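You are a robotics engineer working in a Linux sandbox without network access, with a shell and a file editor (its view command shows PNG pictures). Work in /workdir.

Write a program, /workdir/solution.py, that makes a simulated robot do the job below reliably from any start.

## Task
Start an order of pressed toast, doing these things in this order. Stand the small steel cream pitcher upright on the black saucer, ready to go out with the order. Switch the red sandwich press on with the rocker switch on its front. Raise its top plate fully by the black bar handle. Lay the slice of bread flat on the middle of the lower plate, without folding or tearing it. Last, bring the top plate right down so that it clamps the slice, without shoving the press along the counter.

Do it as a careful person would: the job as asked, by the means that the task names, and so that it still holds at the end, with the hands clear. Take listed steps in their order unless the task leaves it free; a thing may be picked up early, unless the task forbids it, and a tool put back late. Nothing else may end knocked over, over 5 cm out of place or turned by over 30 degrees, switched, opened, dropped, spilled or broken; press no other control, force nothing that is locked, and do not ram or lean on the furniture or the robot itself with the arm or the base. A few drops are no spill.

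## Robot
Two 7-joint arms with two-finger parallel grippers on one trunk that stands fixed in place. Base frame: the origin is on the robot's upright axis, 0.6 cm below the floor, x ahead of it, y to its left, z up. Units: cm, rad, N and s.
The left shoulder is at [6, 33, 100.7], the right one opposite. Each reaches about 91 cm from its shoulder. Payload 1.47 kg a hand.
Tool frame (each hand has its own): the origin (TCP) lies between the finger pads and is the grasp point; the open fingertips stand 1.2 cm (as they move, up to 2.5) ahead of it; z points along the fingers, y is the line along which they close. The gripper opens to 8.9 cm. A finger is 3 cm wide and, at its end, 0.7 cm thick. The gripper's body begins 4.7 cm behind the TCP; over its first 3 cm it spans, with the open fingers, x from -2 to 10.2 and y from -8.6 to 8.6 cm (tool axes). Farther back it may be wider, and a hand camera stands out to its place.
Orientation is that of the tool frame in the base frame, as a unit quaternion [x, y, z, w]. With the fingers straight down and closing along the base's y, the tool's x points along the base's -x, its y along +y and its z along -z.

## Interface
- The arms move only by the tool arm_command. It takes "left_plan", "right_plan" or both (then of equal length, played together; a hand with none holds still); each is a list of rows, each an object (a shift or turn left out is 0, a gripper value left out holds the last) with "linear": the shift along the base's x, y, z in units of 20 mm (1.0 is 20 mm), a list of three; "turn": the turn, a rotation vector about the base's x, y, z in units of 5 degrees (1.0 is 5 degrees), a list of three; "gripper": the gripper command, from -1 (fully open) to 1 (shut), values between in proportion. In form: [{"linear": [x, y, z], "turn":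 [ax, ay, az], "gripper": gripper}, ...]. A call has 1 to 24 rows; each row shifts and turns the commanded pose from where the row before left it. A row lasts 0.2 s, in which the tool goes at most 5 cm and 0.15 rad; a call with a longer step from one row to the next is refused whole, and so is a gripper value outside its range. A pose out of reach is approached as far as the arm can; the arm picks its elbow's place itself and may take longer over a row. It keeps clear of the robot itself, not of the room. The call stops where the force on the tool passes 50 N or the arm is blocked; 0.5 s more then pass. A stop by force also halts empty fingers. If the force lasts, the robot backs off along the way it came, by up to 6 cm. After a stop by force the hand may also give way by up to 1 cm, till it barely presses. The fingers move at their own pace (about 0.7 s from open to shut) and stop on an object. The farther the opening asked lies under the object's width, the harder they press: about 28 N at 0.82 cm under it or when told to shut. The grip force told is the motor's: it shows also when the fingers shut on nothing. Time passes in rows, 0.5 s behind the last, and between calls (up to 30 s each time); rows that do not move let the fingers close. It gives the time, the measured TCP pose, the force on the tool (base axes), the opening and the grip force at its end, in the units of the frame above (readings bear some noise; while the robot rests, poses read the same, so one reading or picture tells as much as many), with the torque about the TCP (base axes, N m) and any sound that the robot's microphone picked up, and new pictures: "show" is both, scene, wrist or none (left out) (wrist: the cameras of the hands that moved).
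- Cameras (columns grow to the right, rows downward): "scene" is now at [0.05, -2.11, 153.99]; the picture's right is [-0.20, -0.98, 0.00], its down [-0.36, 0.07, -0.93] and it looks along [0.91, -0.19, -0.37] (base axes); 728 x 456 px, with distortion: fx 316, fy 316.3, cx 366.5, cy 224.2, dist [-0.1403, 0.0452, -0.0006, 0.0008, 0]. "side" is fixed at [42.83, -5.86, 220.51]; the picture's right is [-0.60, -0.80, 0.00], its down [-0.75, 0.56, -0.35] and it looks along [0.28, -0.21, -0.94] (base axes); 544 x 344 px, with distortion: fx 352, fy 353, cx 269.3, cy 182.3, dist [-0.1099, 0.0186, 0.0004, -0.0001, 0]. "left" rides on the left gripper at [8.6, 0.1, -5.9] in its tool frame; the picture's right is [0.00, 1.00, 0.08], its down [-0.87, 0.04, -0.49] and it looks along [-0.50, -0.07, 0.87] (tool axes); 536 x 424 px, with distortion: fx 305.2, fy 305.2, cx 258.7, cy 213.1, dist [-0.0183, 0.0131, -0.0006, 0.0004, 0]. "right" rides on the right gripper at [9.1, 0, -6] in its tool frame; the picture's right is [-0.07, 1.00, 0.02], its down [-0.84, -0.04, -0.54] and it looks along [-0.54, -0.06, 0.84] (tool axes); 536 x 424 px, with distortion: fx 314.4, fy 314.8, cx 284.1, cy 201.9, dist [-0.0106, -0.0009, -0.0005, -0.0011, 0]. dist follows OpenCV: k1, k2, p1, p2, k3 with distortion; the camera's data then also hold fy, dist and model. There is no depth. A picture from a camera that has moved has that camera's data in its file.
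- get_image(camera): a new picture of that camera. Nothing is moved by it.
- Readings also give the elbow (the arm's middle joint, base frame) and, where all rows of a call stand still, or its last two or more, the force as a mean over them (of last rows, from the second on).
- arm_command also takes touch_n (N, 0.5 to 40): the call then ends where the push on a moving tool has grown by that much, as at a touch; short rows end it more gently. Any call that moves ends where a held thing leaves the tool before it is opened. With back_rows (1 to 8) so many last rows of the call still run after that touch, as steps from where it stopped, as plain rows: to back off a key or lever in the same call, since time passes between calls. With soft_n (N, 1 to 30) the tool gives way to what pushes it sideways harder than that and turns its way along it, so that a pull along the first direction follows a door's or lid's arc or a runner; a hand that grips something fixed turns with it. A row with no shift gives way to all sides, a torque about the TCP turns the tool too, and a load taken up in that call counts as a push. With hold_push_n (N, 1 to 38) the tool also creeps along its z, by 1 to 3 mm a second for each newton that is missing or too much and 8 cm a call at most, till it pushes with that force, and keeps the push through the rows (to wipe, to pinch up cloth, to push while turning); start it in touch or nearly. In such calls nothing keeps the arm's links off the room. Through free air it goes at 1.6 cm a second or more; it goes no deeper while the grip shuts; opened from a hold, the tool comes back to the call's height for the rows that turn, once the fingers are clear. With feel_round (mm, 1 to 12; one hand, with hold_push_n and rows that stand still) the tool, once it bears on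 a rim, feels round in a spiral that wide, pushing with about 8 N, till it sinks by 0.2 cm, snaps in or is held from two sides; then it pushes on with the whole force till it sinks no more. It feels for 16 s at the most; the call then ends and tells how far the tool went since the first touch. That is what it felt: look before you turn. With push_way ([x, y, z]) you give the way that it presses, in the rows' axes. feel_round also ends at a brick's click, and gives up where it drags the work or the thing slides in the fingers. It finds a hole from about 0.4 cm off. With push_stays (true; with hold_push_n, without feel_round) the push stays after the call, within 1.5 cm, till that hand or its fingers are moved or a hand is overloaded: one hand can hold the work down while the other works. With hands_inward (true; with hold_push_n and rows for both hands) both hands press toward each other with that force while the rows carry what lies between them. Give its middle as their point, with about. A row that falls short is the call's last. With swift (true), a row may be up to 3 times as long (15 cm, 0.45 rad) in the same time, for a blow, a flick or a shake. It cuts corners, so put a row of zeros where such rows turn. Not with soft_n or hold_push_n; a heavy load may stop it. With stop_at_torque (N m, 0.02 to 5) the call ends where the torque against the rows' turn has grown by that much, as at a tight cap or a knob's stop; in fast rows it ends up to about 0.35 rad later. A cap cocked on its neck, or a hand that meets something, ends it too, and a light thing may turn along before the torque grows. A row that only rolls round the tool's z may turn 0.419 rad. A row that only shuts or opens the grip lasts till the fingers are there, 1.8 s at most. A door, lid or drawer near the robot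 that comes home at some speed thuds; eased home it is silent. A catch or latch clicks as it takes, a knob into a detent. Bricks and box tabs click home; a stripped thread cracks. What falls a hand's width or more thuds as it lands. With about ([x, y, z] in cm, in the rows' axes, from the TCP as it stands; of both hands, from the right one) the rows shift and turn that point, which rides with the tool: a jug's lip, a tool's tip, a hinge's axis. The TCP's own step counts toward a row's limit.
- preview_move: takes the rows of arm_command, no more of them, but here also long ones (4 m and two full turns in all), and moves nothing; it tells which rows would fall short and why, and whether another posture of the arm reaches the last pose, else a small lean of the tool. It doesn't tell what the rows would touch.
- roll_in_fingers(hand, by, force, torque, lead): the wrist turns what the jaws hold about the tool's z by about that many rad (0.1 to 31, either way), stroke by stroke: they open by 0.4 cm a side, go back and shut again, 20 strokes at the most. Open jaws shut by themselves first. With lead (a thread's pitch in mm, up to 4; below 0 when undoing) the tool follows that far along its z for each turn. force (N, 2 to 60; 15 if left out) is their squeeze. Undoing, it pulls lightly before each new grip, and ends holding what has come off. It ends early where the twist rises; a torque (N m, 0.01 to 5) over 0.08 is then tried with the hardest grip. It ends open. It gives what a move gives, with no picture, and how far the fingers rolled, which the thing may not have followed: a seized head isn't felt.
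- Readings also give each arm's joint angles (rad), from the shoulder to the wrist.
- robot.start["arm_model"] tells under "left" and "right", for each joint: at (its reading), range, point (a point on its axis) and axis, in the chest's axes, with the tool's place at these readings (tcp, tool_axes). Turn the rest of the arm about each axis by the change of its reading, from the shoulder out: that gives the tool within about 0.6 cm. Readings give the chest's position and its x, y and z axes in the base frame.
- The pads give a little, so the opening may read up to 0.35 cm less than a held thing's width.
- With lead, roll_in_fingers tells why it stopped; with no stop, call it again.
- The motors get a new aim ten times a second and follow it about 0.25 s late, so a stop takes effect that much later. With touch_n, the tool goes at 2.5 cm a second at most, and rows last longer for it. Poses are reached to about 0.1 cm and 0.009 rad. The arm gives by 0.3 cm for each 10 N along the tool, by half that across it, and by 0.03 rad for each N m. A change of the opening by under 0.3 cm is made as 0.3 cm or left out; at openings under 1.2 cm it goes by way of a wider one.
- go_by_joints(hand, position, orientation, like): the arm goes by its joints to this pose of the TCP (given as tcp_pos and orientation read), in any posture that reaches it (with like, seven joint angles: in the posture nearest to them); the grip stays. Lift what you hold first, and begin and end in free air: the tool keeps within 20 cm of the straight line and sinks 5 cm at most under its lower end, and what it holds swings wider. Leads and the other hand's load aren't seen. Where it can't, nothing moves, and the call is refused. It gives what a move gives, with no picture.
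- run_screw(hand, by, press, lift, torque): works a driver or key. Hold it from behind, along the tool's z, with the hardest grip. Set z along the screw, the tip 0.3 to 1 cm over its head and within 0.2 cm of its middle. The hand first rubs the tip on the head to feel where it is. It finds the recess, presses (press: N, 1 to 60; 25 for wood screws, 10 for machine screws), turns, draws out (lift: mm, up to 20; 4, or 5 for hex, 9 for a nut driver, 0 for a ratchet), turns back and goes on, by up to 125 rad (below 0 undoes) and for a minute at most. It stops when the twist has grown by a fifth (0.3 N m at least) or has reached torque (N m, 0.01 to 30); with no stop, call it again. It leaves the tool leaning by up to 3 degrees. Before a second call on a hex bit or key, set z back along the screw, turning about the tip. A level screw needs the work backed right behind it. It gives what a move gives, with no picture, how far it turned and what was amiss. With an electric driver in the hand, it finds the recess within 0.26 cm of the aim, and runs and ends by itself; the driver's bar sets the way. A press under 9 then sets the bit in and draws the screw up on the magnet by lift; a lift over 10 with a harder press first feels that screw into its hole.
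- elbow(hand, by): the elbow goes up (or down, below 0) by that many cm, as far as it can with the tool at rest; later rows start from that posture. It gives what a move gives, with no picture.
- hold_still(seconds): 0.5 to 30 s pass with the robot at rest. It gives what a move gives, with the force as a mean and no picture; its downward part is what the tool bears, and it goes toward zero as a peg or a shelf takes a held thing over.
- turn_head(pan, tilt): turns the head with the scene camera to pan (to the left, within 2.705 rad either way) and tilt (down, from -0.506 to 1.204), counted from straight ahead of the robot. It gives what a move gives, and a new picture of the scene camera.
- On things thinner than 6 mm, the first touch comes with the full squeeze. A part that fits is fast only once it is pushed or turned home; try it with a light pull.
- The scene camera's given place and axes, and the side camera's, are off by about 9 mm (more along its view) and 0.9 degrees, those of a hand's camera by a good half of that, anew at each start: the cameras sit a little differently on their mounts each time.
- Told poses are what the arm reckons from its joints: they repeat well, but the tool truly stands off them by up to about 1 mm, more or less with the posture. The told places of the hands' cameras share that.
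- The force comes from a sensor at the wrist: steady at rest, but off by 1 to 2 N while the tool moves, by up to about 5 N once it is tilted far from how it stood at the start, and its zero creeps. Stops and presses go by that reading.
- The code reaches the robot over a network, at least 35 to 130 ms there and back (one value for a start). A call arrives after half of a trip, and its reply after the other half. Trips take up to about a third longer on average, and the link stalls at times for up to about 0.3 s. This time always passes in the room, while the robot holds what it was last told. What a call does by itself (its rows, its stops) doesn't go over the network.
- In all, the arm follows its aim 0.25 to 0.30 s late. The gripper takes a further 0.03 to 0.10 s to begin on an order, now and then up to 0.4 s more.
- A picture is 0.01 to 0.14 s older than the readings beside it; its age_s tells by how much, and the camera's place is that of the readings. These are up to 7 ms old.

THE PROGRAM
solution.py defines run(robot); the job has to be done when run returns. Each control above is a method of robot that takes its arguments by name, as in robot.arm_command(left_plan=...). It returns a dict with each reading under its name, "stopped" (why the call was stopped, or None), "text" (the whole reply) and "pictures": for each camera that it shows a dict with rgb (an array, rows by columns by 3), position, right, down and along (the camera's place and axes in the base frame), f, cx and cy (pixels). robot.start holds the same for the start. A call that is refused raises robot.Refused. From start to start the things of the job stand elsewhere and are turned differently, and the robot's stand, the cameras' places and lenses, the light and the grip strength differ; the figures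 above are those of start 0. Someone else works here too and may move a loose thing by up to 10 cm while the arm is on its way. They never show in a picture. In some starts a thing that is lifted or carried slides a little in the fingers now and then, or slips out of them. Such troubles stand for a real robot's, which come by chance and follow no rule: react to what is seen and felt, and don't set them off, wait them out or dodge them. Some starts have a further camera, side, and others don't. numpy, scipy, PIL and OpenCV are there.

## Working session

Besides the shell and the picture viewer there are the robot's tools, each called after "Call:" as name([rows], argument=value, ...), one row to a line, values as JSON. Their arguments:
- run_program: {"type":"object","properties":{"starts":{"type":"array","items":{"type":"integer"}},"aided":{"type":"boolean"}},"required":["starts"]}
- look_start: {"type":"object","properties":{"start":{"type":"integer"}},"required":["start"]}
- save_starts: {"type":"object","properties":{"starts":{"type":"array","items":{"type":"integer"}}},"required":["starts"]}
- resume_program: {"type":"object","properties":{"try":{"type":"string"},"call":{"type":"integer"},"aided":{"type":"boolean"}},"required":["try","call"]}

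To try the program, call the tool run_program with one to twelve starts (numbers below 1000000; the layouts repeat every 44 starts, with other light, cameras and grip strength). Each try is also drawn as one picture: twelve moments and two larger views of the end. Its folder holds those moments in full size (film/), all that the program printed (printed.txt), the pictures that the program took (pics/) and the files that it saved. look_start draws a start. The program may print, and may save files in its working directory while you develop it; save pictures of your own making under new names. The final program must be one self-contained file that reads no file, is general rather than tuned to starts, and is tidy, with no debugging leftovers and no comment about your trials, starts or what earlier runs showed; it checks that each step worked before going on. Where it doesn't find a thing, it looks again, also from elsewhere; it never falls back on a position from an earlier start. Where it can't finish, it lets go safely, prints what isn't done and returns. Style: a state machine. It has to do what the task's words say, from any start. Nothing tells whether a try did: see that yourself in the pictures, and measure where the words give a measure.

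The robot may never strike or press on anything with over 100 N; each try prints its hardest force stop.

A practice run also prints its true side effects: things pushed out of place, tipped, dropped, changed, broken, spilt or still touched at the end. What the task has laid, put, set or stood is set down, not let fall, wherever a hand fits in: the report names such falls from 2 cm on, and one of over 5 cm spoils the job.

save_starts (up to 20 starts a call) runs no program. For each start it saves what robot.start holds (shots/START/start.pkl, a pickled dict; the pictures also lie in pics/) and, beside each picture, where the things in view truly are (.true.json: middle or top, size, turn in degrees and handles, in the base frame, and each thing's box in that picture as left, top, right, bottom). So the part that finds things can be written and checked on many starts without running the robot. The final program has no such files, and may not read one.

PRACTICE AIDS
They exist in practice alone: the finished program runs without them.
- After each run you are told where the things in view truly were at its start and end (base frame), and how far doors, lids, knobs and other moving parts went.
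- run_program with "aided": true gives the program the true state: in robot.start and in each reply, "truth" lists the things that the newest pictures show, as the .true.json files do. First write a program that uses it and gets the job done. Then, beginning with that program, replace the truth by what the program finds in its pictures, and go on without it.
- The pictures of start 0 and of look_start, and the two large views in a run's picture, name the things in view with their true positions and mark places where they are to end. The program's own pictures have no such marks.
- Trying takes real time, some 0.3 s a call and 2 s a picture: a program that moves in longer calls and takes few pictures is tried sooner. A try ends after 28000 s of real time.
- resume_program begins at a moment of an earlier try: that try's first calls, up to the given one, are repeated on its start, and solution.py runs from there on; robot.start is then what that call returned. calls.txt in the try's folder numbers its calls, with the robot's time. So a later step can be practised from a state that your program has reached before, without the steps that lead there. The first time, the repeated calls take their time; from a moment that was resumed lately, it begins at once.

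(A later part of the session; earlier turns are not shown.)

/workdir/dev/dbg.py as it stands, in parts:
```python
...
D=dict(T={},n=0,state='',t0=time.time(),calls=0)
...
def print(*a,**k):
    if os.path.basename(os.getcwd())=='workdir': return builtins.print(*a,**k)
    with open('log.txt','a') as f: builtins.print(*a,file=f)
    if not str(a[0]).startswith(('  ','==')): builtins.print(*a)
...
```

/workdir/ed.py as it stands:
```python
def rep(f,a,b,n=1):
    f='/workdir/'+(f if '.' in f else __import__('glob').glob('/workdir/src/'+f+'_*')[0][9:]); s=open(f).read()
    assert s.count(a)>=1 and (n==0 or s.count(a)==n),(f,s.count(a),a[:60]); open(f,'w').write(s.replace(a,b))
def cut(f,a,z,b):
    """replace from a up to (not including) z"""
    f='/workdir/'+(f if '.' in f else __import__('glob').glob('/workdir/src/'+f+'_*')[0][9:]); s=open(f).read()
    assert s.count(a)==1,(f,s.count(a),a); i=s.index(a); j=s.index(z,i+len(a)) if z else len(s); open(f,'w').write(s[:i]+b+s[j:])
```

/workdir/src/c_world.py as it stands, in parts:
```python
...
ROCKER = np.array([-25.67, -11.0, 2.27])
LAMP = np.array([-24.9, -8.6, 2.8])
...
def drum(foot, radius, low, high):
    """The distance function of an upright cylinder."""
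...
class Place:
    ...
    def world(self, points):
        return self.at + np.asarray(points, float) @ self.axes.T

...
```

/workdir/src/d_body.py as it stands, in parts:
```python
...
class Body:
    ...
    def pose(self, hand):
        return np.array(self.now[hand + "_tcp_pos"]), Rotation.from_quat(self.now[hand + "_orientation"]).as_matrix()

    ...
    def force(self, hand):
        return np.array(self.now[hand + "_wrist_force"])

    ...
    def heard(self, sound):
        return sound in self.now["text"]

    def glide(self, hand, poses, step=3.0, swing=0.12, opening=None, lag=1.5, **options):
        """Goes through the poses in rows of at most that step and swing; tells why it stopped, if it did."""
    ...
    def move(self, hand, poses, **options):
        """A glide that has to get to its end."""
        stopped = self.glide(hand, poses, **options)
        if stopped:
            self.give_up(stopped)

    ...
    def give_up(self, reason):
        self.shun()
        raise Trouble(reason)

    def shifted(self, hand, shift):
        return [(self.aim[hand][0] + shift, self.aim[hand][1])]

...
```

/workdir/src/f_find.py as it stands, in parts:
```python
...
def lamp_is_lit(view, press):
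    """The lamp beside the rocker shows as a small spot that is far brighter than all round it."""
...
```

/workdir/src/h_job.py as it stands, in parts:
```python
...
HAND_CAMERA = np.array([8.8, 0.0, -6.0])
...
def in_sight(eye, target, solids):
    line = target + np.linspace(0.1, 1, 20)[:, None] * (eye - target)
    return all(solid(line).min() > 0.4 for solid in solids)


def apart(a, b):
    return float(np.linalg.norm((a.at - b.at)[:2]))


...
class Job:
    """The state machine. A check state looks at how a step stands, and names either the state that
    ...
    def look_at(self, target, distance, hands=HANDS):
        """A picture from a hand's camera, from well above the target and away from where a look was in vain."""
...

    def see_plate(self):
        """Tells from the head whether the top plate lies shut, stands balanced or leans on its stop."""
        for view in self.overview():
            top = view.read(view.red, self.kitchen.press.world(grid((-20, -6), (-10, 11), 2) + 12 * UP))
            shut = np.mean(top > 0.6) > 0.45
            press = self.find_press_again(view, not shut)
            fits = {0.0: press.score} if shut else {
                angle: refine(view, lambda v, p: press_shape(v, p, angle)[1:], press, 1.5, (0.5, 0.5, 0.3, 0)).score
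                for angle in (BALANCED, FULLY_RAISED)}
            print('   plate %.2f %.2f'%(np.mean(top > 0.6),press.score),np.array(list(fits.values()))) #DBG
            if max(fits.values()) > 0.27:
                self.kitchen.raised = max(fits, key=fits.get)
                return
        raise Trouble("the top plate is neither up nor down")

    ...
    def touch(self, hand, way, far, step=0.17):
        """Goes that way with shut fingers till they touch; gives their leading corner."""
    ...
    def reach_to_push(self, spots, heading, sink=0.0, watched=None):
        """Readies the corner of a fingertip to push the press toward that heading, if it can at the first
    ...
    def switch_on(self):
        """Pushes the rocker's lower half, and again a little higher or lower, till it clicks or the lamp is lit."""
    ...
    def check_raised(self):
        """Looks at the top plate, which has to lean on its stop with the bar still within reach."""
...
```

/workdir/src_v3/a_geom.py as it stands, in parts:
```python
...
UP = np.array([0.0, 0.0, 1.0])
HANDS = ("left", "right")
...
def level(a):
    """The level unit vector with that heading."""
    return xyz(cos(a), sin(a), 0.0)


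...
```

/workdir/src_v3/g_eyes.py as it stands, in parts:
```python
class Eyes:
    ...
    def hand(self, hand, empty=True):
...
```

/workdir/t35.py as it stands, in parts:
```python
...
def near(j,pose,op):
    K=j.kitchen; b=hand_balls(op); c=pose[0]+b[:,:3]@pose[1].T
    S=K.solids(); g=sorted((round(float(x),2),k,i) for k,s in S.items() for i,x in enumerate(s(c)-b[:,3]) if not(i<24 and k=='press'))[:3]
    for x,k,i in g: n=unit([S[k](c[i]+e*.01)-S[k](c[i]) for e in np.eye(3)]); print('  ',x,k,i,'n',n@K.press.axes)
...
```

```bash
cd /workdir; sed -n 40,82p runs/061_start156/log.txt | cut -c1-260; echo ...; sed -n 176,192p runs/061_start156/log.txt | cut -c1-260; sed -n 290,298p src/h_job.py; sed -n 399,480p src/h_job.py
```

```text
   fingers right [-0.03 -0.16  0.31] 0.79
   found saucer <[ 79.27 -18.44  92.23] 0.0> 0.55  err [ 0.27 -0.04  0.03] -0.0
   found pitcher <[ 79.41 -18.44  93.13] 51.0> 0.59  err [ 0.14 -0.01  0.03] -2.0
   dial <[100.88 -39.44  92.19] 109.3> 1.0159329
== check_press call 38 t 80.8 real 132
   chose right 0.25 [(0, 70)] [ 0.52 -0.94 -0.2   2.25 -0.82  1.47  1.08]
   fingers right [-0.   -0.17  0.28] 0.79
   found press <[ 61.5  -60.34  92.23] -29.5> 0.78  err [ 0.1  -0.04  0.08] -0.2
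   headroom 9.0 overreach -18.0
== switch_on call 41 t 84.9 real 138
   chose right 8.9 [(40, 35, -45)] [-0.97 -0.03 -0.67  2.43 -2.19 -1.27 -0.03]
   stopped: stopped in row 11 (right hand): TOUCH [array([-1.5,  0.6,  0.6])]
   pushed 0.2 [-4.7  -0.02  4.  ] [ 0.95  0.09 -0.01]
   pushed 0.4 [-8.54  0.68  5.9 ] [ 1.    0.04 -0.19]
   pushed 0.6 [-14.76  -0.32   9.9 ] [ 1.04  0.06 -0.25]
   pushed 0.8 [-17.97   0.28  12.8 ] [ 1.04  0.05 -0.27]
    heard: click 54
   lamp 32.251762 0.0
   stopped: stopped in row 12 (right hand): TOUCH [array([-1.2,  0.3,  0.5])]
   pushed 0.2 [-5.58  0.52  4.3 ] [ 1.02 -0.11 -0.05]
   pushed 0.4 [-11.64   0.87   7.4 ] [ 1.04 -0.11 -0.05]
   pushed 0.6 [-18.18   0.04  12.  ] [ 1.05 -0.12 -0.05]
   pushed 0.8 [-22.87   0.61  16.9 ] [ 1.12 -0.13 -0.04]
   lamp 32.388084 0.0
   stopped: stopped in row 10 (right hand): TOUCH [array([-0.5,  0.2,  1. ])]
   pushed 0.2 [-5.87  0.01  3.5 ] [ 0.93 -0.08 -0.11]
   pushed 0.4 [-11.87  -0.75   6.4 ] [ 0.97 -0.07 -0.16]
   pushed 0.6 [-17.71  -0.38   9.1 ] [ 0.98 -0.07 -0.31]
   pushed 0.8 [-19.31  -0.6    9.5 ] [ 1.04 -0.1  -0.53]
   lamp 4.8894653 0.0
switch_on: the rocker does not go over
== check_press call 74 t 135.6 real 217
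   chose right 0.36 [(0, 70)] [-0.45 -0.95  0.22  2.32 -0.17  1.11  0.53]
   fingers right [-0.01 -0.16  0.3 ] 0.82
   found press <[ 61.55 -60.35  92.23] -29.4> 0.78  err [ 0.05 -0.05  0.08] -0.2
   headroom 9.0 overreach -18.0
== switch_on call 80 t 146.5 real 232
   chose right 9.28 [(40, 50, -15)] [-2.2  -0.83  0.61  2.57  1.05  1.68 -2.37]
   stopped: stopped in row 11 (right hand): TOUCH [array([-1. ,  0.2,  0.7])]
   pushed 0.2 [-4.48  0.    2.2 ] [ 1.05  0.04 -0.14]
   pushed 0.4 [-7.93  1.05  4.4 ] [ 1.12 -0.01 -0.21]
   pushed 0.6 [-13.56   1.67   9.6 ] [ 1.16 -0.03 -0.22]
   pushed 0.8 [-19.61   3.65  15.7 ] [ 1.21 -0.04 -0.26]
...
   chose right 0.54 [(0, 70)] [ 0.93 -1.02 -0.32  2.22 -1.03  1.73  1.24]
   fingers right [-0.07 -0.2   0.33] 0.82
   found press <[ 62.11 -60.24  92.23] -27.8> 0.78  err [ 0.11 -0.04  0.08] -0.3
   headroom 9.0 overreach -17.5
== switch_on call 232 t 378.4 real 647
   chose right 11.2 [(30, 50, -30)] [-0.95 -0.2  -0.49  2.32 -2.43 -1.04  0.76]
   stopped: stopped in row 12 (right hand): TOUCH [array([-1.7,  0.7,  0.8])]
   pushed 0.2 [-4.87 -0.2   2.7 ] [ 1.06 -0.04  0.01]
   pushed 0.4 [-8.32 -0.09  3.6 ] [ 1.13 -0.04 -0.16]
   pushed 0.6 [-13.53  -1.15   6.2 ] [ 1.22 -0.06 -0.2 ]
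   pushed 0.8 [-17.4   -0.25  11.7 ] [ 1.25 -0.07 -0.25]
   lamp 152.41492 0.0
== check_raised call 246 t 402.7 real 697
   plate 1.00 0.61 [0.61]
   chose right 0.47 [(0, 70)] [ 0.93 -1.02 -0.33  2.21 -1.03  1.72  1.23]
   fingers right [-0.02 -0.15  0.28] 0.8
   found press <[ 62.11 -60.26  92.23] -27.8> 0.79  err [ 0.11 -0.06  0.08] -0.3
    def touch(self, hand, way, far, step=0.17):
        """Goes that way with shut fingers till they touch; gives their leading corner."""
        body = self.body
        if not body.glide(hand, body.shifted(hand, far * way), step=step, touch_n=2.5):
            raise Trouble("the fingers touched nothing")
        position, axes = body.pose(hand)
        tips = position + SHUT_TIPS @ axes.T
        return tips[(tips @ way).argmax()]

    def reach_to_push(self, spots, heading, sink=0.0, watched=None):
        """Readies the corner of a fingertip to push the press toward that heading, if it can at the first
        of these spots and with the watched one in its camera's sight; gives the hand and its poses."""
        press, solids, ways = self.kitchen.press, self.kitchen.solids(), []
        inward = level(heading)
        screens = [solids[name] for name in ("bar", "right stay", "left stay", "top plate")]
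        screens.append(drum(press.world(ROCKER), 0.8, 0, 2))
        styles = itertools.product(spots, range(-60, 61, 10), range(5, 61, 5), range(-120, 121, 15))
        for spot, aside, pitch, roll in styles:
            axes = tool_frame(heading + aside, pitch, roll)
            tips = SHUT_TIPS @ axes.T
            second, first = np.argsort(tips @ inward)[-2:]
            touching = press.world(spot) - tips[first]
            away = touching - inward - 7 * axes[:, 2]
            if (tips[first] - tips[second]) @ inward > 0.3:
                blind = watched is not None and not in_sight(away + axes @ HAND_CAMERA, press.world(watched), screens)
                poses = [(away, axes), (touching - inward, axes), (touching + 0.2 * inward - sink * UP, axes)]
                ways.append((np.linalg.norm(spot - spots[0]) + blind + 1.5 * (abs(aside) > 50), poses, None))
                ways[-1]=(*ways[-1][:2],(aside,pitch,roll)) #DBG
        return self.body.choose(ways, [(0, solids, ())] + [(0, solids, ("press", "top plate"))] * 2)[:2]

    def check_press(self):
        """Measures the press from above; its top plate needs room to rise past the dispenser."""
        kitchen = self.kitchen
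        kitchen.press = self.measure_press()
        print('   headroom',kitchen.headroom().round(1),'overreach',self.overreach(0).round(1)) #DBG
        if kitchen.headroom() < 2.5 and self.visits[self.shift_press] < 3:
            kitchen.counter.at = find_tray(self.look_at(kitchen.counter.world((38, 8, 0)), 40), kitchen.counter)
            print('   headroom',kitchen.headroom().round(1),'knob',kitchen.counter.local(D['T'].get('oat ring knob',{}).get('pivot',UP))) #DBG
            if kitchen.headroom() < 0.1:
                return self.shift_press
        return self.switch_on

    def shift_press(self):
        """Where the top plate would strike the dispenser, the press's back is first eased aside by the little
        that frees it. Under that load the hand lags behind its aim, so it goes by its readings."""
        body, press = self.body, self.kitchen.press
        left, far = press.axes[:, 1], min(0.4 - self.kitchen.headroom(), 2.5) / 1.2
        hand, (away, near, _) = self.reach_to_push(RIGHT_FLANK, press.yaw + 90)
        try:
            body.move(hand, [near], step=0.5, touch_n=5)
            self.touch(hand, left, 2.2)
            touched = body.pose(hand)[0]
            while (body.pose(hand)[0] - touched) @ left < far:
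                if np.linalg.norm(body.force(hand)) > 30:
                    raise Trouble("the press does not give")
                body.move(hand, body.shifted(hand, 0.2 * left), lag=3.5)
                print('   ease',far,(body.pose(hand)[0]-touched)@press.axes,body.force(hand)@press.axes) #DBG
        finally:
            body.glide(hand, [near, away], step=1.5)
        return self.check_press

    def switch_on(self):
        """Pushes the rocker's lower half, and again a little higher or lower, till it clicks or the lamp is lit."""
        press = self.kitchen.press
        hand, (away, near, _) = self.reach_to_push([ROCKER], press.yaw, 0.3, LAMP)
        for higher in (0, 0.2, -0.2):
            try:
                clicked = self.push_rocker(hand, near[0] + higher * UP, near[1])
            finally:
                self.body.glide(hand, [away])
            if lamp_is_lit(self.eyes.hand(hand), press) or clicked:
                self.done = 2
                return self.check_raised
        self.body.give_up("the rocker does not go over")

    def push_rocker(self, hand, position, axes):
        """Pushes in and down, the way the rocker turns, and tells whether it clicked.
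        Pushed straight in, a stiff one would shove the press."""
        body, inward = self.body, self.kitchen.press.axes[:, 0]
        body.move(hand, [(position, axes)], step=0.5, touch_n=5)
        self.touch(hand, inward, 1.9, 0.1)
        if (body.pose(hand)[0] - position) @ inward < 0.35:
            body.give_up("the hand met something short of the rocker")
        for _ in range(4):
            if not body.heard("click"):
                body.glide(hand, body.shifted(hand, 0.2 * (inward - UP)), step=0.15)
                print('   pushed',round(.2*_+.2,1),body.force(hand)@self.kitchen.press.axes,(body.pose(hand)[0]-position)@self.kitchen.press.axes) #DBG
        clicked = body.heard("click")
        body.glide(hand, [(np.r_[position[:2], body.pose(hand)[0][2]], axes)])
        return clicked
```

```bash
cd /workdir; sed -n 40,70p runs/061_start156/calls.txt | cut -c1-220; ls runs/061_start156 | head -50; ls runs/061_start156/pics | head -40; cat dev/x_rock.py
```

```text
40 84.9 s go_by_joints
41 84.9 s get_image
42 87.6 s arm_command
43 89.6 s go_by_joints
44 91.3 s go_by_joints
45 93.1 s go_by_joints
46 94.3 s go_by_joints
47 95.5 s arm_command
48 99.3 s arm_command
49 102.0 s arm_command
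50 103.1 s arm_command
51 104.1 s arm_command
52 105.2 s arm_command
53 106.2 s arm_command
54 107.1 s arm_command
55 108.3 s arm_command
56 108.4 s get_image
57 111.9 s arm_command
58 114.9 s arm_command
59 115.9 s arm_command
60 117.0 s arm_command
61 118.0 s arm_command
62 119.1 s arm_command
63 119.9 s arm_command
64 121.3 s arm_command
65 121.4 s get_image
66 125.9 s arm_command
67 128.6 s arm_command
68 129.6 s arm_command
69 130.7 s arm_command
70 131.7 s arm_command
calls.txt
film
film.png
log.txt
pics
printed.txt
s000.pkl
s006.pkl
s009.pkl
s018.pkl
s021.pkl
s034.pkl
s038.pkl
s041.pkl
s074.pkl
s080.pkl
s112.pkl
s118.pkl
s149.pkl
s154.pkl
s187.pkl
s194.pkl
s226.pkl
s232.pkl
s246.pkl
s256.pkl
s273.pkl
s281.pkl
s283.pkl
s292.pkl
s315.pkl
s318.pkl
s333.pkl
solution.py
v01_survey_scene.pkl
v02_align_scene.pkl
v03_align_right.pkl
v04_check_pitcher_right.pkl
v05_move_pitcher_right.pkl
v06_move_pitcher_right.pkl
v07_check_pitcher_right.pkl
v08_check_press_right.pkl
v09_switch_on_right.pkl
v10_switch_on_right.pkl
v11_switch_on_right.pkl
v12_check_press_right.pkl
v13_switch_on_right.pkl
v14_switch_on_right.pkl
v15_switch_on_right.pkl
v16_check_press_right.pkl
000_left.json
000_left.png
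000_right.json
000_right.png
000_scene.json
000_scene.png
000_side.json
000_side.png
001_scene.json
001_scene.png
009_scene.json
009_scene.png
012_right.json
012_right.png
028_right.json
028_right.png
034_right.json
034_right.png
041_right.json
041_right.png
050_right.json
050_right.png
054_right.json
054_right.png
073_right.json
073_right.png
084_right.json
084_right.png
095_right.json
095_right.png
102_right.json
102_right.png
118_right.json
118_right.png
129_right.json
129_right.png
139_right.json
139_right.png
146_right.json
146_right.png
def push_rocker(self, hand, position, axes):
    body, inward = self.body, self.kitchen.press.axes[:, 0]
    P=self.kitchen.press
    def rep(tag):
        s=D['state']; D['state']=tag; self.eyes.hand(hand,False); D['state']=s
        sw=D['T'].get('sandwich press switch',{}); tp=true_place('press')
        p,R=body.pose(hand); tips=p+SHUT_TIPS@R.T
        print('   ',tag,'F',body.force(hand)@P.axes,'M',np.array(body.now[hand+'_wrist_torque'])@P.axes,'tip',tp.local(tips[(tips@inward).argmax()]),'press',P.local(tp.at),round(tp.yaw-P.yaw,2),sw.get('now'),tp.local(sw.get('pivot',UP)))
    body.move(hand, [(position, axes)], step=0.5, touch_n=5); rep('near')
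    self.touch(hand, inward, 1.9, 0.1); rep('touch')
    for k in range(4):
        if k and D['T']['sandwich press switch']['now']>0: break
        body.glide(hand, body.shifted(hand, 0.2 * (inward - UP)), step=0.15); rep('p%d'%k)
    raise SystemExit
Job.push_rocker=push_rocker
_r2=run
def run(robot):
    try: _r2(robot)
    except SystemExit: pass
```

```bash
cd /workdir; export OMP_NUM_THREADS=1; python t15.py 'runs/061_start156/v*switch_on*' >/dev/null 2>&1; grep -n "def lamp_is_lit" -A16 src/f_find.py; grep -n "def heard" -B1 -A6 src/d_body.py; grep -n "self.now = \|self.now=" -B6 -A8 src/d_body.py | head -80; grep -n "heard:" runs/061_start156/log.txt; grep -n "LAMP\|ROCKER" src/*.py
```

```text
214:def lamp_is_lit(view, press):
215-    """The lamp beside the rocker shows as a small spot that is far brighter than all round it."""
216-    spots = LAMP + grid((-0.9, 1), (-0.9, 1), 0.1)[:, [2, 0, 1]]
217-    halo = view.read(view.rgb[..., 1], press.world(spots[:, None] + ring(0.65, 0, 12)[:, [2, 0, 1]]))
218-    glow = view.read(view.rgb[..., 1], press.world(spots)) - np.nan_to_num(halo).max(1)
219-    print('   lamp',np.nan_to_num(glow).max(),np.isnan(glow).mean()) #DBG
220-    return np.nan_to_num(glow).max() > 70
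221-
44-
45:    def heard(self, sound):
46-        return sound in self.now["text"]
47-
48-    def glide(self, hand, poses, step=3.0, swing=0.12, opening=None, lag=1.5, **options):
49-        """Goes through the poses in rows of at most that step and swing; tells why it stopped, if it did."""
50-        way = [self.aim[hand]]
51-        for pose in poses:
8-    """The robot: its readings, its moves, and the choice of hand and posture for them.
9-
10-    One hand at most is busy; the other arm stands in its rest posture meanwhile."""
11-
12-    def __init__(self, robot):
13-        self.robot = robot
14:        self.now = dict(robot.start)
15-        chest = np.array(self.now["chest position"])
16-        self.arms = {hand: Arm(self.now["arm_model"][hand], chest) for hand in HANDS}
17-        self.aim = {hand: self.pose(hand) for hand in HANDS}
18-        self.rest = {hand: self.joints(hand) for hand in HANDS}
19-        self.asked = dict.fromkeys(HANDS)
20-        self.busy = None
21-        self.chosen, self.shunned = [], []
22-        self.trail = {hand: [] for hand in HANDS}
56:    heard: click 54
src/c_world.py:15:ROCKER = np.array([-25.67, -11.0, 2.27])
src/c_world.py:16:LAMP = np.array([-24.9, -8.6, 2.8])
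src/f_find.py:216:    spots = LAMP + grid((-0.9, 1), (-0.9, 1), 0.1)[:, [2, 0, 1]]
src/h_job.py:405:        screens.append(drum(press.world(ROCKER), 0.8, 0, 2))
src/h_job.py:454:        hand, (away, near, _) = self.reach_to_push([ROCKER], press.yaw, 0.3, LAMP)
```

View /workdir/pics/m.png

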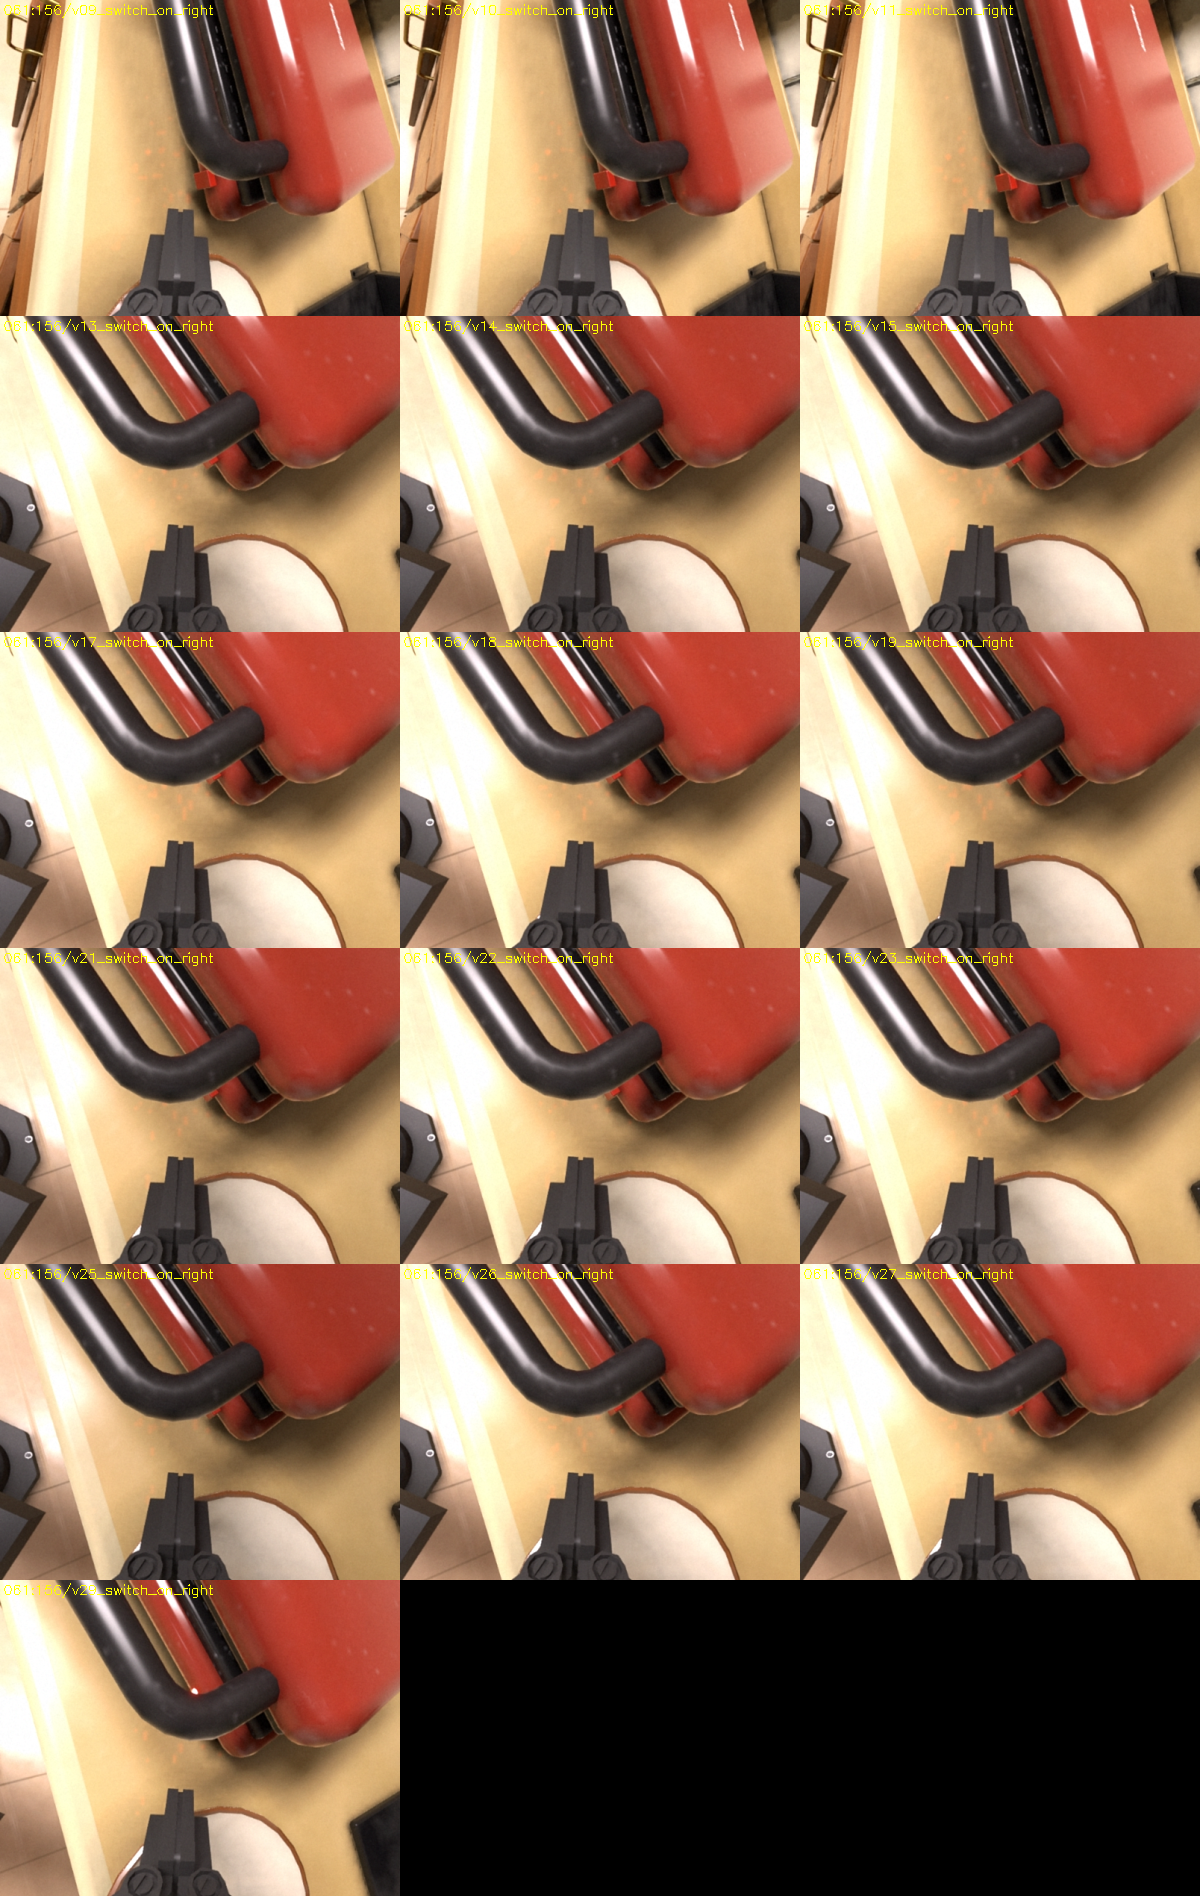

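```bash
cd /workdir; sed -n 22,47p src/d_body.py; sed -n 35,41p src/h_job.py; sed -n 129,141p src/h_job.py; grep -n "heard" src/*.py dev/*.py; cat src/g_eyes.py | sed -n 1,43p; grep -n "def choose" -A42 src/d_body.py
```

```text
        self.trail = {hand: [] for hand in HANDS}
        self.random = np.random.default_rng(0)

    def call(self, control, **arguments):
        reply = getattr(self.robot, control)(**arguments)
        self.now.update(reply)
        return reply

    def pose(self, hand):
        return np.array(self.now[hand + "_tcp_pos"]), Rotation.from_quat(self.now[hand + "_orientation"]).as_matrix()

    def joints(self, hand):
        return np.array(self.now[hand + "_joint angles"])

    def opening(self, hand):
        return float(np.clip(self.now[hand + "_opening"], 0, OPEN))

    def force(self, hand):
        return np.array(self.now[hand + "_wrist_force"])

    def squeeze(self, hand):
        return self.now[hand + "_grip_force"]

    def heard(self, sound):
        return sound in self.now["text"]



def in_sight(eye, target, solids):
    line = target + np.linspace(0.1, 1, 20)[:, None] * (eye - target)
    return all(solid(line).min() > 0.4 for solid in solids)


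    def look_at(self, target, distance, hands=HANDS):
        """A picture from a hand's camera, from well above the target and away from where a look was in vain."""
        ways = []
        for aside, down, farther in itertools.product(range(-90, 91, 15), (80, 70, 60, 50), (0, 5)):
            heading = self.kitchen.counter.yaw + aside
            axes = tool_frame(heading, down - 22)
            eye = target - (distance + farther) * tool_frame(heading, down)[:, 2]
            cost = abs(aside) / 200 + abs(down - 72) / 30 + farther / 30
            cost += sum(np.exp(-np.linalg.norm(eye - vain) / 10) for vain in self.vain_looks)
            ways.append((cost, [(eye - axes @ HAND_CAMERA, axes)], None))
            ways[-1]=(*ways[-1][:2],(aside,down)) #DBG
        return self.eyes.hand(self.body.choose(ways, [(OPEN, self.kitchen.solids(), ())], hands)[0])

src/d_body.py:45:    def heard(self, sound):
src/h_job.py:474:            if not body.heard("click"):
src/h_job.py:477:        clicked = body.heard("click")
class Eyes:
    """Takes pictures, corrects the cameras' told places, and marks where the robot is in the way."""

    def __init__(self, body):
        self.body = body
        self.shifts = {hand: [] for hand in HANDS}
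        self.as_seen = self.as_it_is = Place((0, 0, 0))

    def correct(self, view):
        view.at = self.as_it_is.world(self.as_seen.local(view.at))
        view.axes = view.axes @ self.as_seen.axes @ self.as_it_is.axes.T

    def hide_arm(self, view, hand, margin):
        centres, radii = self.body.arms[hand].balls(self.body.joints(hand)[None], self.body.opening(hand))
        view.hide(centres[0], radii + margin)

    def head(self, toward=None):
        if toward is None:
            reply = self.body.call("get_image", camera="scene")
        else:
            reply = self.body.call("turn_head", pan=float(toward[0]), tilt=float(np.clip(toward[1], 0, 1.2)))
        view = View(reply["pictures"]["scene"])
        self.correct(view)
        for hand in HANDS:
            self.hide_arm(view, hand, 1.2)
        keep(view,'scene',self.body) #DBG
        return view

    def hand(self, hand, empty=True):
        view = View(self.body.call("get_image", camera=hand)["pictures"][hand])
        (position, axes), opening = self.body.pose(hand), self.body.opening(hand)
        if empty and opening > 2.5 or not self.shifts[hand]:
            fingers = finger_shift(view, (position, axes), opening)
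            self.shifts[hand].append((*fingers.at @ axes, fingers.score ** 8 + 1e-9))
            print('   fingers',hand,fingers.at@axes,round(fingers.score,2)) #DBG
        shifts = np.array(self.shifts[hand])
        view.at = view.at - axes @ np.average(shifts[:, :3], 0, shifts[:, 3])
        balls = hand_balls(opening)
        view.hide(position + balls[:, :3] @ axes.T, balls[:, 3] + 0.5)
        self.hide_arm(view, HANDS[hand == "left"], 1.2)
        keep(view,hand,self.body) #DBG
        return view

154:    def choose(self, ways, stages, hands=HANDS):
155-        """Takes a hand to the first pose of the best way; gives the hand, the poses and the note."""
156-        opening, solids, _ = stages[0]
157-        for _, hand, q, way in self.plan(ways, stages, hands)[:12]:
158-            cost=_ #DBG
159-            poses, note = way[1:]
160-            if self.busy != hand:
161-                self.park(solids)
162-                self.busy = hand
163-            if opening < self.opening(hand) - 0.3:
164-                self.grip(hand, opening)
165-            if self.travel(hand, q, solids, poses[0]) and (np.abs(q - self.joints(hand)).max() < 0.2
166-                                                           or self.can_go(hand, poses[1:], stages)):
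167-                print('   chose',hand,round(cost,2),getattr(note,'args',[0,note])[1:],q.round(2)) #DBG
168-                self.chosen = [q]
169-                if opening > self.opening(hand) + 0.3:
170-                    self.grip(hand, opening)
171-                return hand, poses, note
172-        raise Trouble("no hand has a clear way")
173-
174-    def park(self, solids):
175-        """Takes the busy hand back to its place of rest, if it can in the posture that it had there."""
176-        hand = self.busy
177-        if hand and not any(self.travel(hand, self.rest[hand], solids) for _ in range(2)):
178-            if np.linalg.norm(self.arms[hand].pose(self.rest[hand][None])[0] - self.pose(hand)[0]) > 3:
179-                raise Trouble("the arm has no clear way back")
180-        self.busy = None
181-
182-    def settle(self, hand, solids, eye, sights):
183-        """Gives an arm a rest posture that keeps off the lines from the eye to these points, and takes it there."""
184-        arm = self.arms[hand]
185-        q = np.random.default_rng(0).uniform((-2, -1.4, -1, 1.3, 0, 0.4, 0), (2, 0.2, 1, 2.7, 0, 2.0, 0), (1500, 7))
186-        centres, radii = arm.balls(q, OPEN)
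187-        aside = np.min([(rod(eye, sight, 0)(centres) - radii).min(1) for sight in sights], 0)
188-        room = self.hand_room(hand, q, solids)
189-        gap, strain = self.strain(hand, q, OPEN, solids)
190-        cost = (strain + 3 * np.exp(-aside / 8) + 3 * np.exp(-room / 5) + 5 * np.exp(-np.maximum(gap, -9) / 2.5)
191-                + np.exp(-(centres[..., 0].min(1) + 15) / 4)
192-                + 0.2 * np.linalg.norm(q - (0, -0.7, 0, 2, 0, 1.4, 0), axis=1))
193-        self.busy = hand
194-        for k in np.argsort(cost)[:6]:
195-            if self.travel(hand, q[k], solids):
196-                print('   rest',hand,cost[k].round(2),aside[k].round(1),gap[k].round(1),q[k].round(2)) #DBG
```

```bash
cd /workdir; sed -n 1,13p src/h_job.py; sed -n 50,102p src/h_job.py; grep -n "def give_up" -A7 src/d_body.py; grep -n "heard" -B3 -A3 mk.sh src/*dbg* dev/*dbg* 2>/dev/null | head -40; cat mk.sh; sed -n 481,493p src/h_job.py
```

```text
# ---------------------------------------------------------------- the job

HAND_CAMERA = np.array([8.8, 0.0, -6.0])
SHUT_TIPS = np.array([(x, y, lead(0) - 0.1) for x in (-1.4, 1.4) for y in (-0.6, 0.6)])
PITCHER_FREE, PITCHER_HELD, CARRIED = 8.5, 5.2, SAUCER_HEIGHT + 2.1
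BAR_FREE, BAR_CAGED, BAR_HELD = 4.2, 2.7, 1.8
BREAD_PUSHED, BREAD_FREE, BREAD_HELD, BREAD_LOOSE = 4.5, 4.0, 0.92, 2.2
SAUCER_SEEN, PITCHER_SEEN, SLICE_SEEN = 0.35, 0.42, 0.72
HELD_ABOVE, STRETCHED_ABOVE = 60.0, 92.0
BAR_SIDES, BAR_REACH = (0, -6.5, 6.5), 92.0
OVERHANG, GIVE_IN_PULL = 3.7, 0.55


class Job:
    """The state machine. A check state looks at how a step stands, and names either the state that
    works at it or the next step's check. After the work, done or given up, the same check comes again."""

    STEPS = ("the pitcher is not on the saucer", "the press is not switched on", "the top plate was not raised",
             "the slice is not on the lower plate", "the top plate is not down on the slice")
    PATIENCE = 10

    def __init__(self, robot):
        self.body = Body(robot)
        self.eyes = Eyes(self.body)
        self.kitchen = Kitchen()
        self.gaze = np.array(robot.start["head pan, tilt"])
        self.visits = collections.Counter()
        self.vain_looks = []
        self.done = 0

    def run(self):
        checks = {self.align: self.survey, self.feel_counter: self.align, self.move_pitcher: self.check_pitcher,
                  self.shift_press: self.check_press, self.switch_on: self.check_press,
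                  self.draw_press: self.check_raised, self.raise_plate: self.check_raised,
                  self.slide_to_edge: self.check_slice, self.lay_slice: self.check_slice,
                  self.centre_slice: self.check_slice, self.lower_plate: self.check_lowered}
        state = self.survey
        state = resumed(self) or state #DBG
        while state and self.visits[state] < self.PATIENCE:
            self.visits[state] += 1
            entered(self,state) #DBG
            state = self.attempt(state, checks.get(state, state))
            if D.get('tr',0)>=7: return #DBG
        if self.body.busy:
            self.attempt(self.stand_back, None)
        if state:
            print("Not done: " + "; ".join(self.STEPS[self.done:]) + ".")
        else:
            print("Done: the pitcher is on the saucer, and the press is on and shut on the slice.")

    def attempt(self, state, otherwise):
        """Runs a state, and gives the next one. A way that fails at a second go is not liked again."""
        try:
            return state()
        except (Trouble, self.body.robot.Refused) as trouble:
            print(f"{state.__name__}: {trouble}")
            troubled() #DBG
            if self.visits[state] > 1:
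                self.body.shun()
            return otherwise

    def stand_back(self):
        self.body.park(self.kitchen.solids())

    # ------------------------------------------------------------ looking

82:    def give_up(self, reason):
83-        self.shun()
84-        raise Trouble(reason)
85-
86-    def shifted(self, hand, shift):
87-        return [(self.aim[hand][0] + shift, self.aim[hand][1])]
88-
89-    def grip(self, hand, opening):
#!/bin/bash
cd /workdir; for f in src/*.py; do cat $f | sed -e :a -e '/^\n*$/{$d;N;ba' -e '}'; echo; echo; done > solution.py; cat dev/dbg.py "$@" >> solution.py; python3 -m py_compile solution.py; date
    def check_raised(self):
        """Looks at the top plate, which has to lean on its stop with the bar still within reach."""
        kitchen = self.kitchen
        self.see_plate()
        kitchen.press = self.measure_press()
        print('   headroom',kitchen.headroom().round(1),'overreach',self.overreach(0).round(1)) #DBG
        if not kitchen.raised and self.overreach(0) > 0.25 and self.visits[self.draw_press] < 2:
            return self.draw_press
        if kitchen.raised < FULLY_RAISED:
            return self.raise_plate
        self.done = 3
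        return self.check_slice
```

```bash
cd /workdir; rm -rf src_v4; cp -r src src_v4; head -12 src/a_geom.py; cat > /tmp/e.py <<'EOF'
from ed import *
rep('d','''        self.trail = {hand: [] for hand in HANDS}
''','''        self.trail = {hand: [] for hand in HANDS}
        self.heard_click = False
''')
rep('d','''        self.now.update(reply)
        return reply
''','''        self.now.update(reply)
        self.heard_click |= "click" in reply["text"]
        return reply
''')
rep('d','''    def heard(self, sound):
        return sound in self.now["text"]

''','')
rep('h','''    def look_at(self, target, distance, hands=HANDS):
''','''    def look_at(self, target, distance, hands=HANDS, blind=lambda eye: False):
''')
rep('h','''abs(down - 72) / 30 + farther / 30
''','''abs(down - 72) / 30 + farther / 30 + 20 * blind(eye)
''')
cut('h','def in_sight(eye, target, solids):','def apart(a, b):','')
rep('h','''    def see_plate(self):''','''    def lamp_hidden(self):
        """Gives the test of whether parts of the press hide its lamp from an eye."""
        press, solids = self.kitchen.press, self.kitchen.solids()
        screens = [solids[name] for name in ("bar", "right stay", "left stay", "top plate")]
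        screens.append(drum(press.world(ROCKER), 0.8, 0, 2))
        lamp, shares = press.world(LAMP), np.linspace(0.1, 1, 20)[:, None]
        return lambda eye: any(screen(lamp + shares * (eye - lamp)).min() < 0.4 for screen in screens)

    def see_plate(self):''')
cut('h','    def reach_to_push(self','        styles = itertools.product(spots','''    def reach_to_push(self, spots, heading, sink=0.0, blind=lambda eye: False):
        """Readies the corner of a fingertip to push the press toward that heading, if it can at the first
        of these spots and without its camera being blind; gives the hand and its poses."""
        press, solids, ways = self.kitchen.press, self.kitchen.solids(), []
        inward = level(heading)
''')
rep('h','''                blind = watched is not None and not in_sight(away + axes @ HAND_CAMERA, press.world(watched), screens)
''','''                cost = np.linalg.norm(spot - spots[0]) + blind(away + axes @ HAND_CAMERA) + 1.5 * (abs(aside) > 50)
''')
rep('h','''ways.append((np.linalg.norm(spot - spots[0]) + blind + 1.5 * (abs(aside) > 50), poses, None))''','''ways.append((cost, poses, None))''')
cut('h','    def switch_on(self):','    def check_raised(self):','''    def switch_on(self):
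        """Pushes the rocker's lower half, and again a little higher or lower, till it clicks or the lamp is lit."""
        body, press = self.body, self.kitchen.press
        hand, (away, near, _) = self.reach_to_push([ROCKER], press.yaw, 0.3, self.lamp_hidden())
        body.heard_click = False
        for higher in (0, 0.2, -0.2):
            try:
                self.push_rocker(hand, near[0] + higher * UP, near[1])
            finally:
                body.glide(hand, [away])
            if body.heard_click or lamp_is_lit(self.eyes.hand(hand), press):
                self.done = 2
                return self.check_raised
        body.give_up("the rocker did not click")

    def push_rocker(self, hand, position, axes):
        """Pushes in and down, the way the rocker turns. Pushed straight in, a stiff one would shove the press."""
        body, inward = self.body, self.kitchen.press.axes[:, 0]
        body.move(hand, [(position, axes)], step=0.5, touch_n=5)
        self.touch(hand, inward, 1.9, 0.1)
        if (body.pose(hand)[0] - position) @ inward < 0.35:
            body.give_up("the hand met something short of the rocker")
        for _ in range(4):
            if not body.heard_click:
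                body.glide(hand, body.shifted(hand, 0.2 * (inward - UP)), step=0.15)
                print('   pushed',round(.2*_+.2,1),body.force(hand)@self.kitchen.press.axes,(body.pose(hand)[0]-position)@self.kitchen.press.axes) #DBG
        body.glide(hand, [(np.r_[position[:2], body.pose(hand)[0][2]], axes)])

    def check_lamp(self):
        """Looks at the lamp from where nothing hides it."""
        press = self.kitchen.press
        if not lamp_is_lit(self.look_at(press.world(LAMP), 28, blind=self.lamp_hidden()), press):
            return self.check_press
        self.done = 2
        return self.check_raised

''')
rep('h','''self.shift_press: self.check_press, self.switch_on: self.check_press,
''','''self.shift_press: self.check_press, self.switch_on: self.check_lamp,
                  self.check_lamp: self.check_press,
''')
EOF
python /tmp/e.py 2>&1 || PYTHONPATH=. python /tmp/e.py; grep -n "heard\|in_sight" src/*.py dev/dbg.py; sed -n 60,70p src/h_job.py; cat dev/dbg.py | head -70
```

```text
"""Starts an order of pressed toast.

A state machine stands the cream pitcher on the saucer, switches the sandwich
press on, raises its top plate, lays the slice of bread on the lower plate and
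brings the top plate down. Where the top plate would strike the cereal dispenser
or end out of reach, the press is first eased aside or drawn nearer by the little
that is lacking.

Things are found with the head camera, measured with the hand cameras and by
touch, and every move is first tried on a model of the arms and of what stands
around them. Lengths are in cm and forces in N; angles of tools and things are
in degrees, those of joints in rad.
src/d_body.py:23:        self.heard_click = False
src/d_body.py:29:        self.heard_click |= "click" in reply["text"]
src/h_job.py:457:        body.heard_click = False
src/h_job.py:463:            if body.heard_click or lamp_is_lit(self.eyes.hand(hand), press):
src/h_job.py:476:            if not body.heard_click:
        self.done = 0

    def run(self):
        checks = {self.align: self.survey, self.feel_counter: self.align, self.move_pitcher: self.check_pitcher,
                  self.shift_press: self.check_press, self.switch_on: self.check_lamp,
                  self.check_lamp: self.check_press,
                  self.draw_press: self.check_raised, self.raise_plate: self.check_raised,
                  self.slide_to_edge: self.check_slice, self.lay_slice: self.check_slice,
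                  self.centre_slice: self.check_slice, self.lower_plate: self.check_lowered}
        state = self.survey
        state = resumed(self) or state #DBG


import time, pickle, os
np.set_printoptions(precision=2,suppress=True,linewidth=170)
D=dict(T={},n=0,state='',t0=time.time(),calls=0)
Place.__repr__=lambda p:'<%s %.1f>'%(p.at.round(2),p.yaw)
_call=Body.call
import builtins
def print(*a,**k):
    if os.path.basename(os.getcwd())=='workdir': return builtins.print(*a,**k)
    with open('log.txt','a') as f: builtins.print(*a,file=f)
    if not str(a[0]).startswith(('  ','==')): builtins.print(*a)
def _c(s,control,**k):
    r=_call(s,control,**k); D['calls']+=1
    for x in r.get('truth') or []: D['T'][x['name']]=x
    if r.get('stopped'): print('   stopped:',r['stopped'].replace('the force on the tool changed by as much as was asked; the commanded pose now lies on','TOUCH#').split('#')[0][:160],[s.force(h) for h in HANDS if h+'_plan' in k])
    if 'left the tool' in (r.get('stopped') or ''): peek(D['job'],[h for h in HANDS if h+'_plan' in k][0],'lost')
    for l in r['text'].split('\n'):
        if 'sound' in l.lower() or 'hear' in l.lower(): print('   ',l[:100],D['calls'])
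    return r
Body.call=_c
def keep(view,cam,body):
    D['n']+=1
    pickle.dump(dict(position=view.at,right=view.axes[0],down=view.axes[1],along=view.axes[2],f=view.focal[0],fy=view.focal[1],cx=view.centre[0],cy=view.centre[1],dist=view.distortion,rgb=view.rgb.astype(np.uint8),shown=view.shown>0,truth=dict(D['T']),
        pose=body.pose(cam) if cam in HANDS else None,opening=body.opening(cam) if cam in HANDS else None,K=plain(D['job'].kitchen)),open('v%02d_%s_%s.pkl'%(D['n'],D['state'],cam),'wb'))
def plain(o): return {k:(('P',v.at,v.yaw,v.score,v.half) if isinstance(v,Place) else v) for k,v in vars(o).items() if k not in('body','robot','arms','now','eyes','kitchen','visits','aim')}
def unplain(o,d):
    for k,v in d.items():
        if isinstance(v,tuple) and isinstance(v[0],str) and v[0]=='P': p=Place(v[1],v[2]); p.score,p.half=v[3:]; v=p
        setattr(o,k,v)
def true_place(name):
    T=D['T']; t=T.get({'press':'sandwich press plate','pitcher':'cream pitcher','slice':'slice of bread'}.get(name,name))
    if not t: return None
    if name=='press': return Place(np.array(t['pivot'])-HINGE,bearing(t['axis'])-90 if t['now']>30 else bearing(np.subtract(t['pivot'],t['handles'][0])))
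    if name=='slice': k=np.array(t['corners']); return Place(np.array(t['centre'])-.62*UP,bearing(k[1]-k[0]+k[2]-k[3]))
    return Place(np.r_[t['centre'][:2],t['foot_top_z'][0]]-1.55*level(t['yaw'])*(name=='pitcher'),t['yaw'])
def found(name,p):
    t=true_place(name); print('   found',name,p,'%.2f'%p.score,p.half if p.half is not None else '','err %s %.1f'%(p.at-t.at,wrap(p.yaw-t.yaw,90 if name=='slice' else 360)*(name in('slice','press','pitcher'))) if t else '')
_found=found
def found(name,p):
    _found(name,p); t=true_place(name)
    if FIX and t and name in('pitcher','saucer') and D['state'] in('check_pitcher','move_pitcher') and (apart(t,p)>.9 or p.score<.36 or name=='pitcher' and abs(wrap(p.yaw-t.yaw))>15): p.__init__(t.at,t.yaw); p.score=.9; print('   FIXED')
FIX=os.path.exists('/workdir/FIX')
def troubled(): D['tr']=D.get('tr',0)+1; return D['tr']>=4
def entered(job,state):
    D['state']=state.__name__; D['job']=job
    print('==',state.__name__,'call',D['calls'],'t',job.body.now['t'],'real',round(time.time()-D['t0']),flush=True)
    pickle.dump(dict(state=state.__name__,calls=D['calls'],T=D['T'],parts=[plain(o) for o in(job,job.body,job.eyes,job.kitchen)],start={k:job.body.now[k] for k in job.body.now if k not in('pictures','truth')}),open('s%03d.pkl'%D['calls'],'wb'))
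def peek(job,hand,tag):
    if tag in('under','over','arc'): return
    s=D['state']; D['state']=tag; job.eyes.hand(hand,False); D['state']=s; b=job.body; t=D['T'].get('slice of bread'); p,R=b.pose(hand)
    if tag!='arc': print('   ',tag,'w',b.opening(hand),'g',b.now[hand+'_grip_force'],'F',b.force(hand),((np.array(t['centre'])-p)@R,job.kitchen.counter.local(t['centre'])) if t else '')
def extra(job,hand,poses): pass
def resumed(job):
    if 'R' not in D: return None
    R=D['R']; D['calls']=R['calls']; D['T']=R['T']
    for o,d in zip((job,job.body,job.eyes,job.kitchen),R['parts']): unplain(o,d)
    return getattr(job,R['state'])
_run=run
def run(robot):
    for x in robot.start.get('truth') or []: D['T'][x['name']]=x
    if robot.start['t']>1:
        D['R']=pickle.load(open('/workdir/resume.pkl','rb')); robot.start={**D['R']['start'],**robot.start}
    _run(robot)
```

```bash
cd /workdir; cat > /tmp/e.py <<'EOF'
from ed import *
rep('h','''        checks = {self.align: self.survey, self.feel_counter: self.align, self.move_pitcher: self.check_pitcher,
                  self.shift_press: self.check_press, self.switch_on: self.check_lamp,
                  self.check_lamp: self.check_press,
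                  self.draw_press: self.check_raised, self.raise_plate: self.check_raised,
                  self.slide_to_edge: self.check_slice, self.lay_slice: self.check_slice,
                  self.centre_slice: self.check_slice, self.lower_plate: self.check_lowered}
''','''        checks = {self.align: self.survey, self.feel_counter: self.align,
                  self.move_pitcher: self.check_pitcher, self.shift_press: self.check_press,
                  self.switch_on: self.check_lamp, self.check_lamp: self.check_press,
                  self.draw_press: self.check_raised, self.raise_plate: self.check_raised,
                  self.slide_to_edge: self.check_slice, self.lay_slice: self.check_slice,
                  self.centre_slice: self.check_slice, self.lower_plate: self.check_lowered}
''')
EOF
PYTHONPATH=. python /tmp/e.py; cat > dev/x_lamp.py <<'EOF'
_so=Job.switch_on
def switch_on(self):
    D['state']='unlit'; print('   UNLIT ->',self.check_lamp().__name__)
    D['state']='switch_on'; r=_so(self); print('   click',self.body.heard_click)
    D['state']='lit'; print('   LIT ->',self.check_lamp().__name__)
    raise SystemExit
Job.switch_on=switch_on
_r2=run
def run(robot):
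    try: _r2(robot)
    except SystemExit: pass
EOF
./mk.sh dev/x_lamp.py
```

```text
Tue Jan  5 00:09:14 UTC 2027
```

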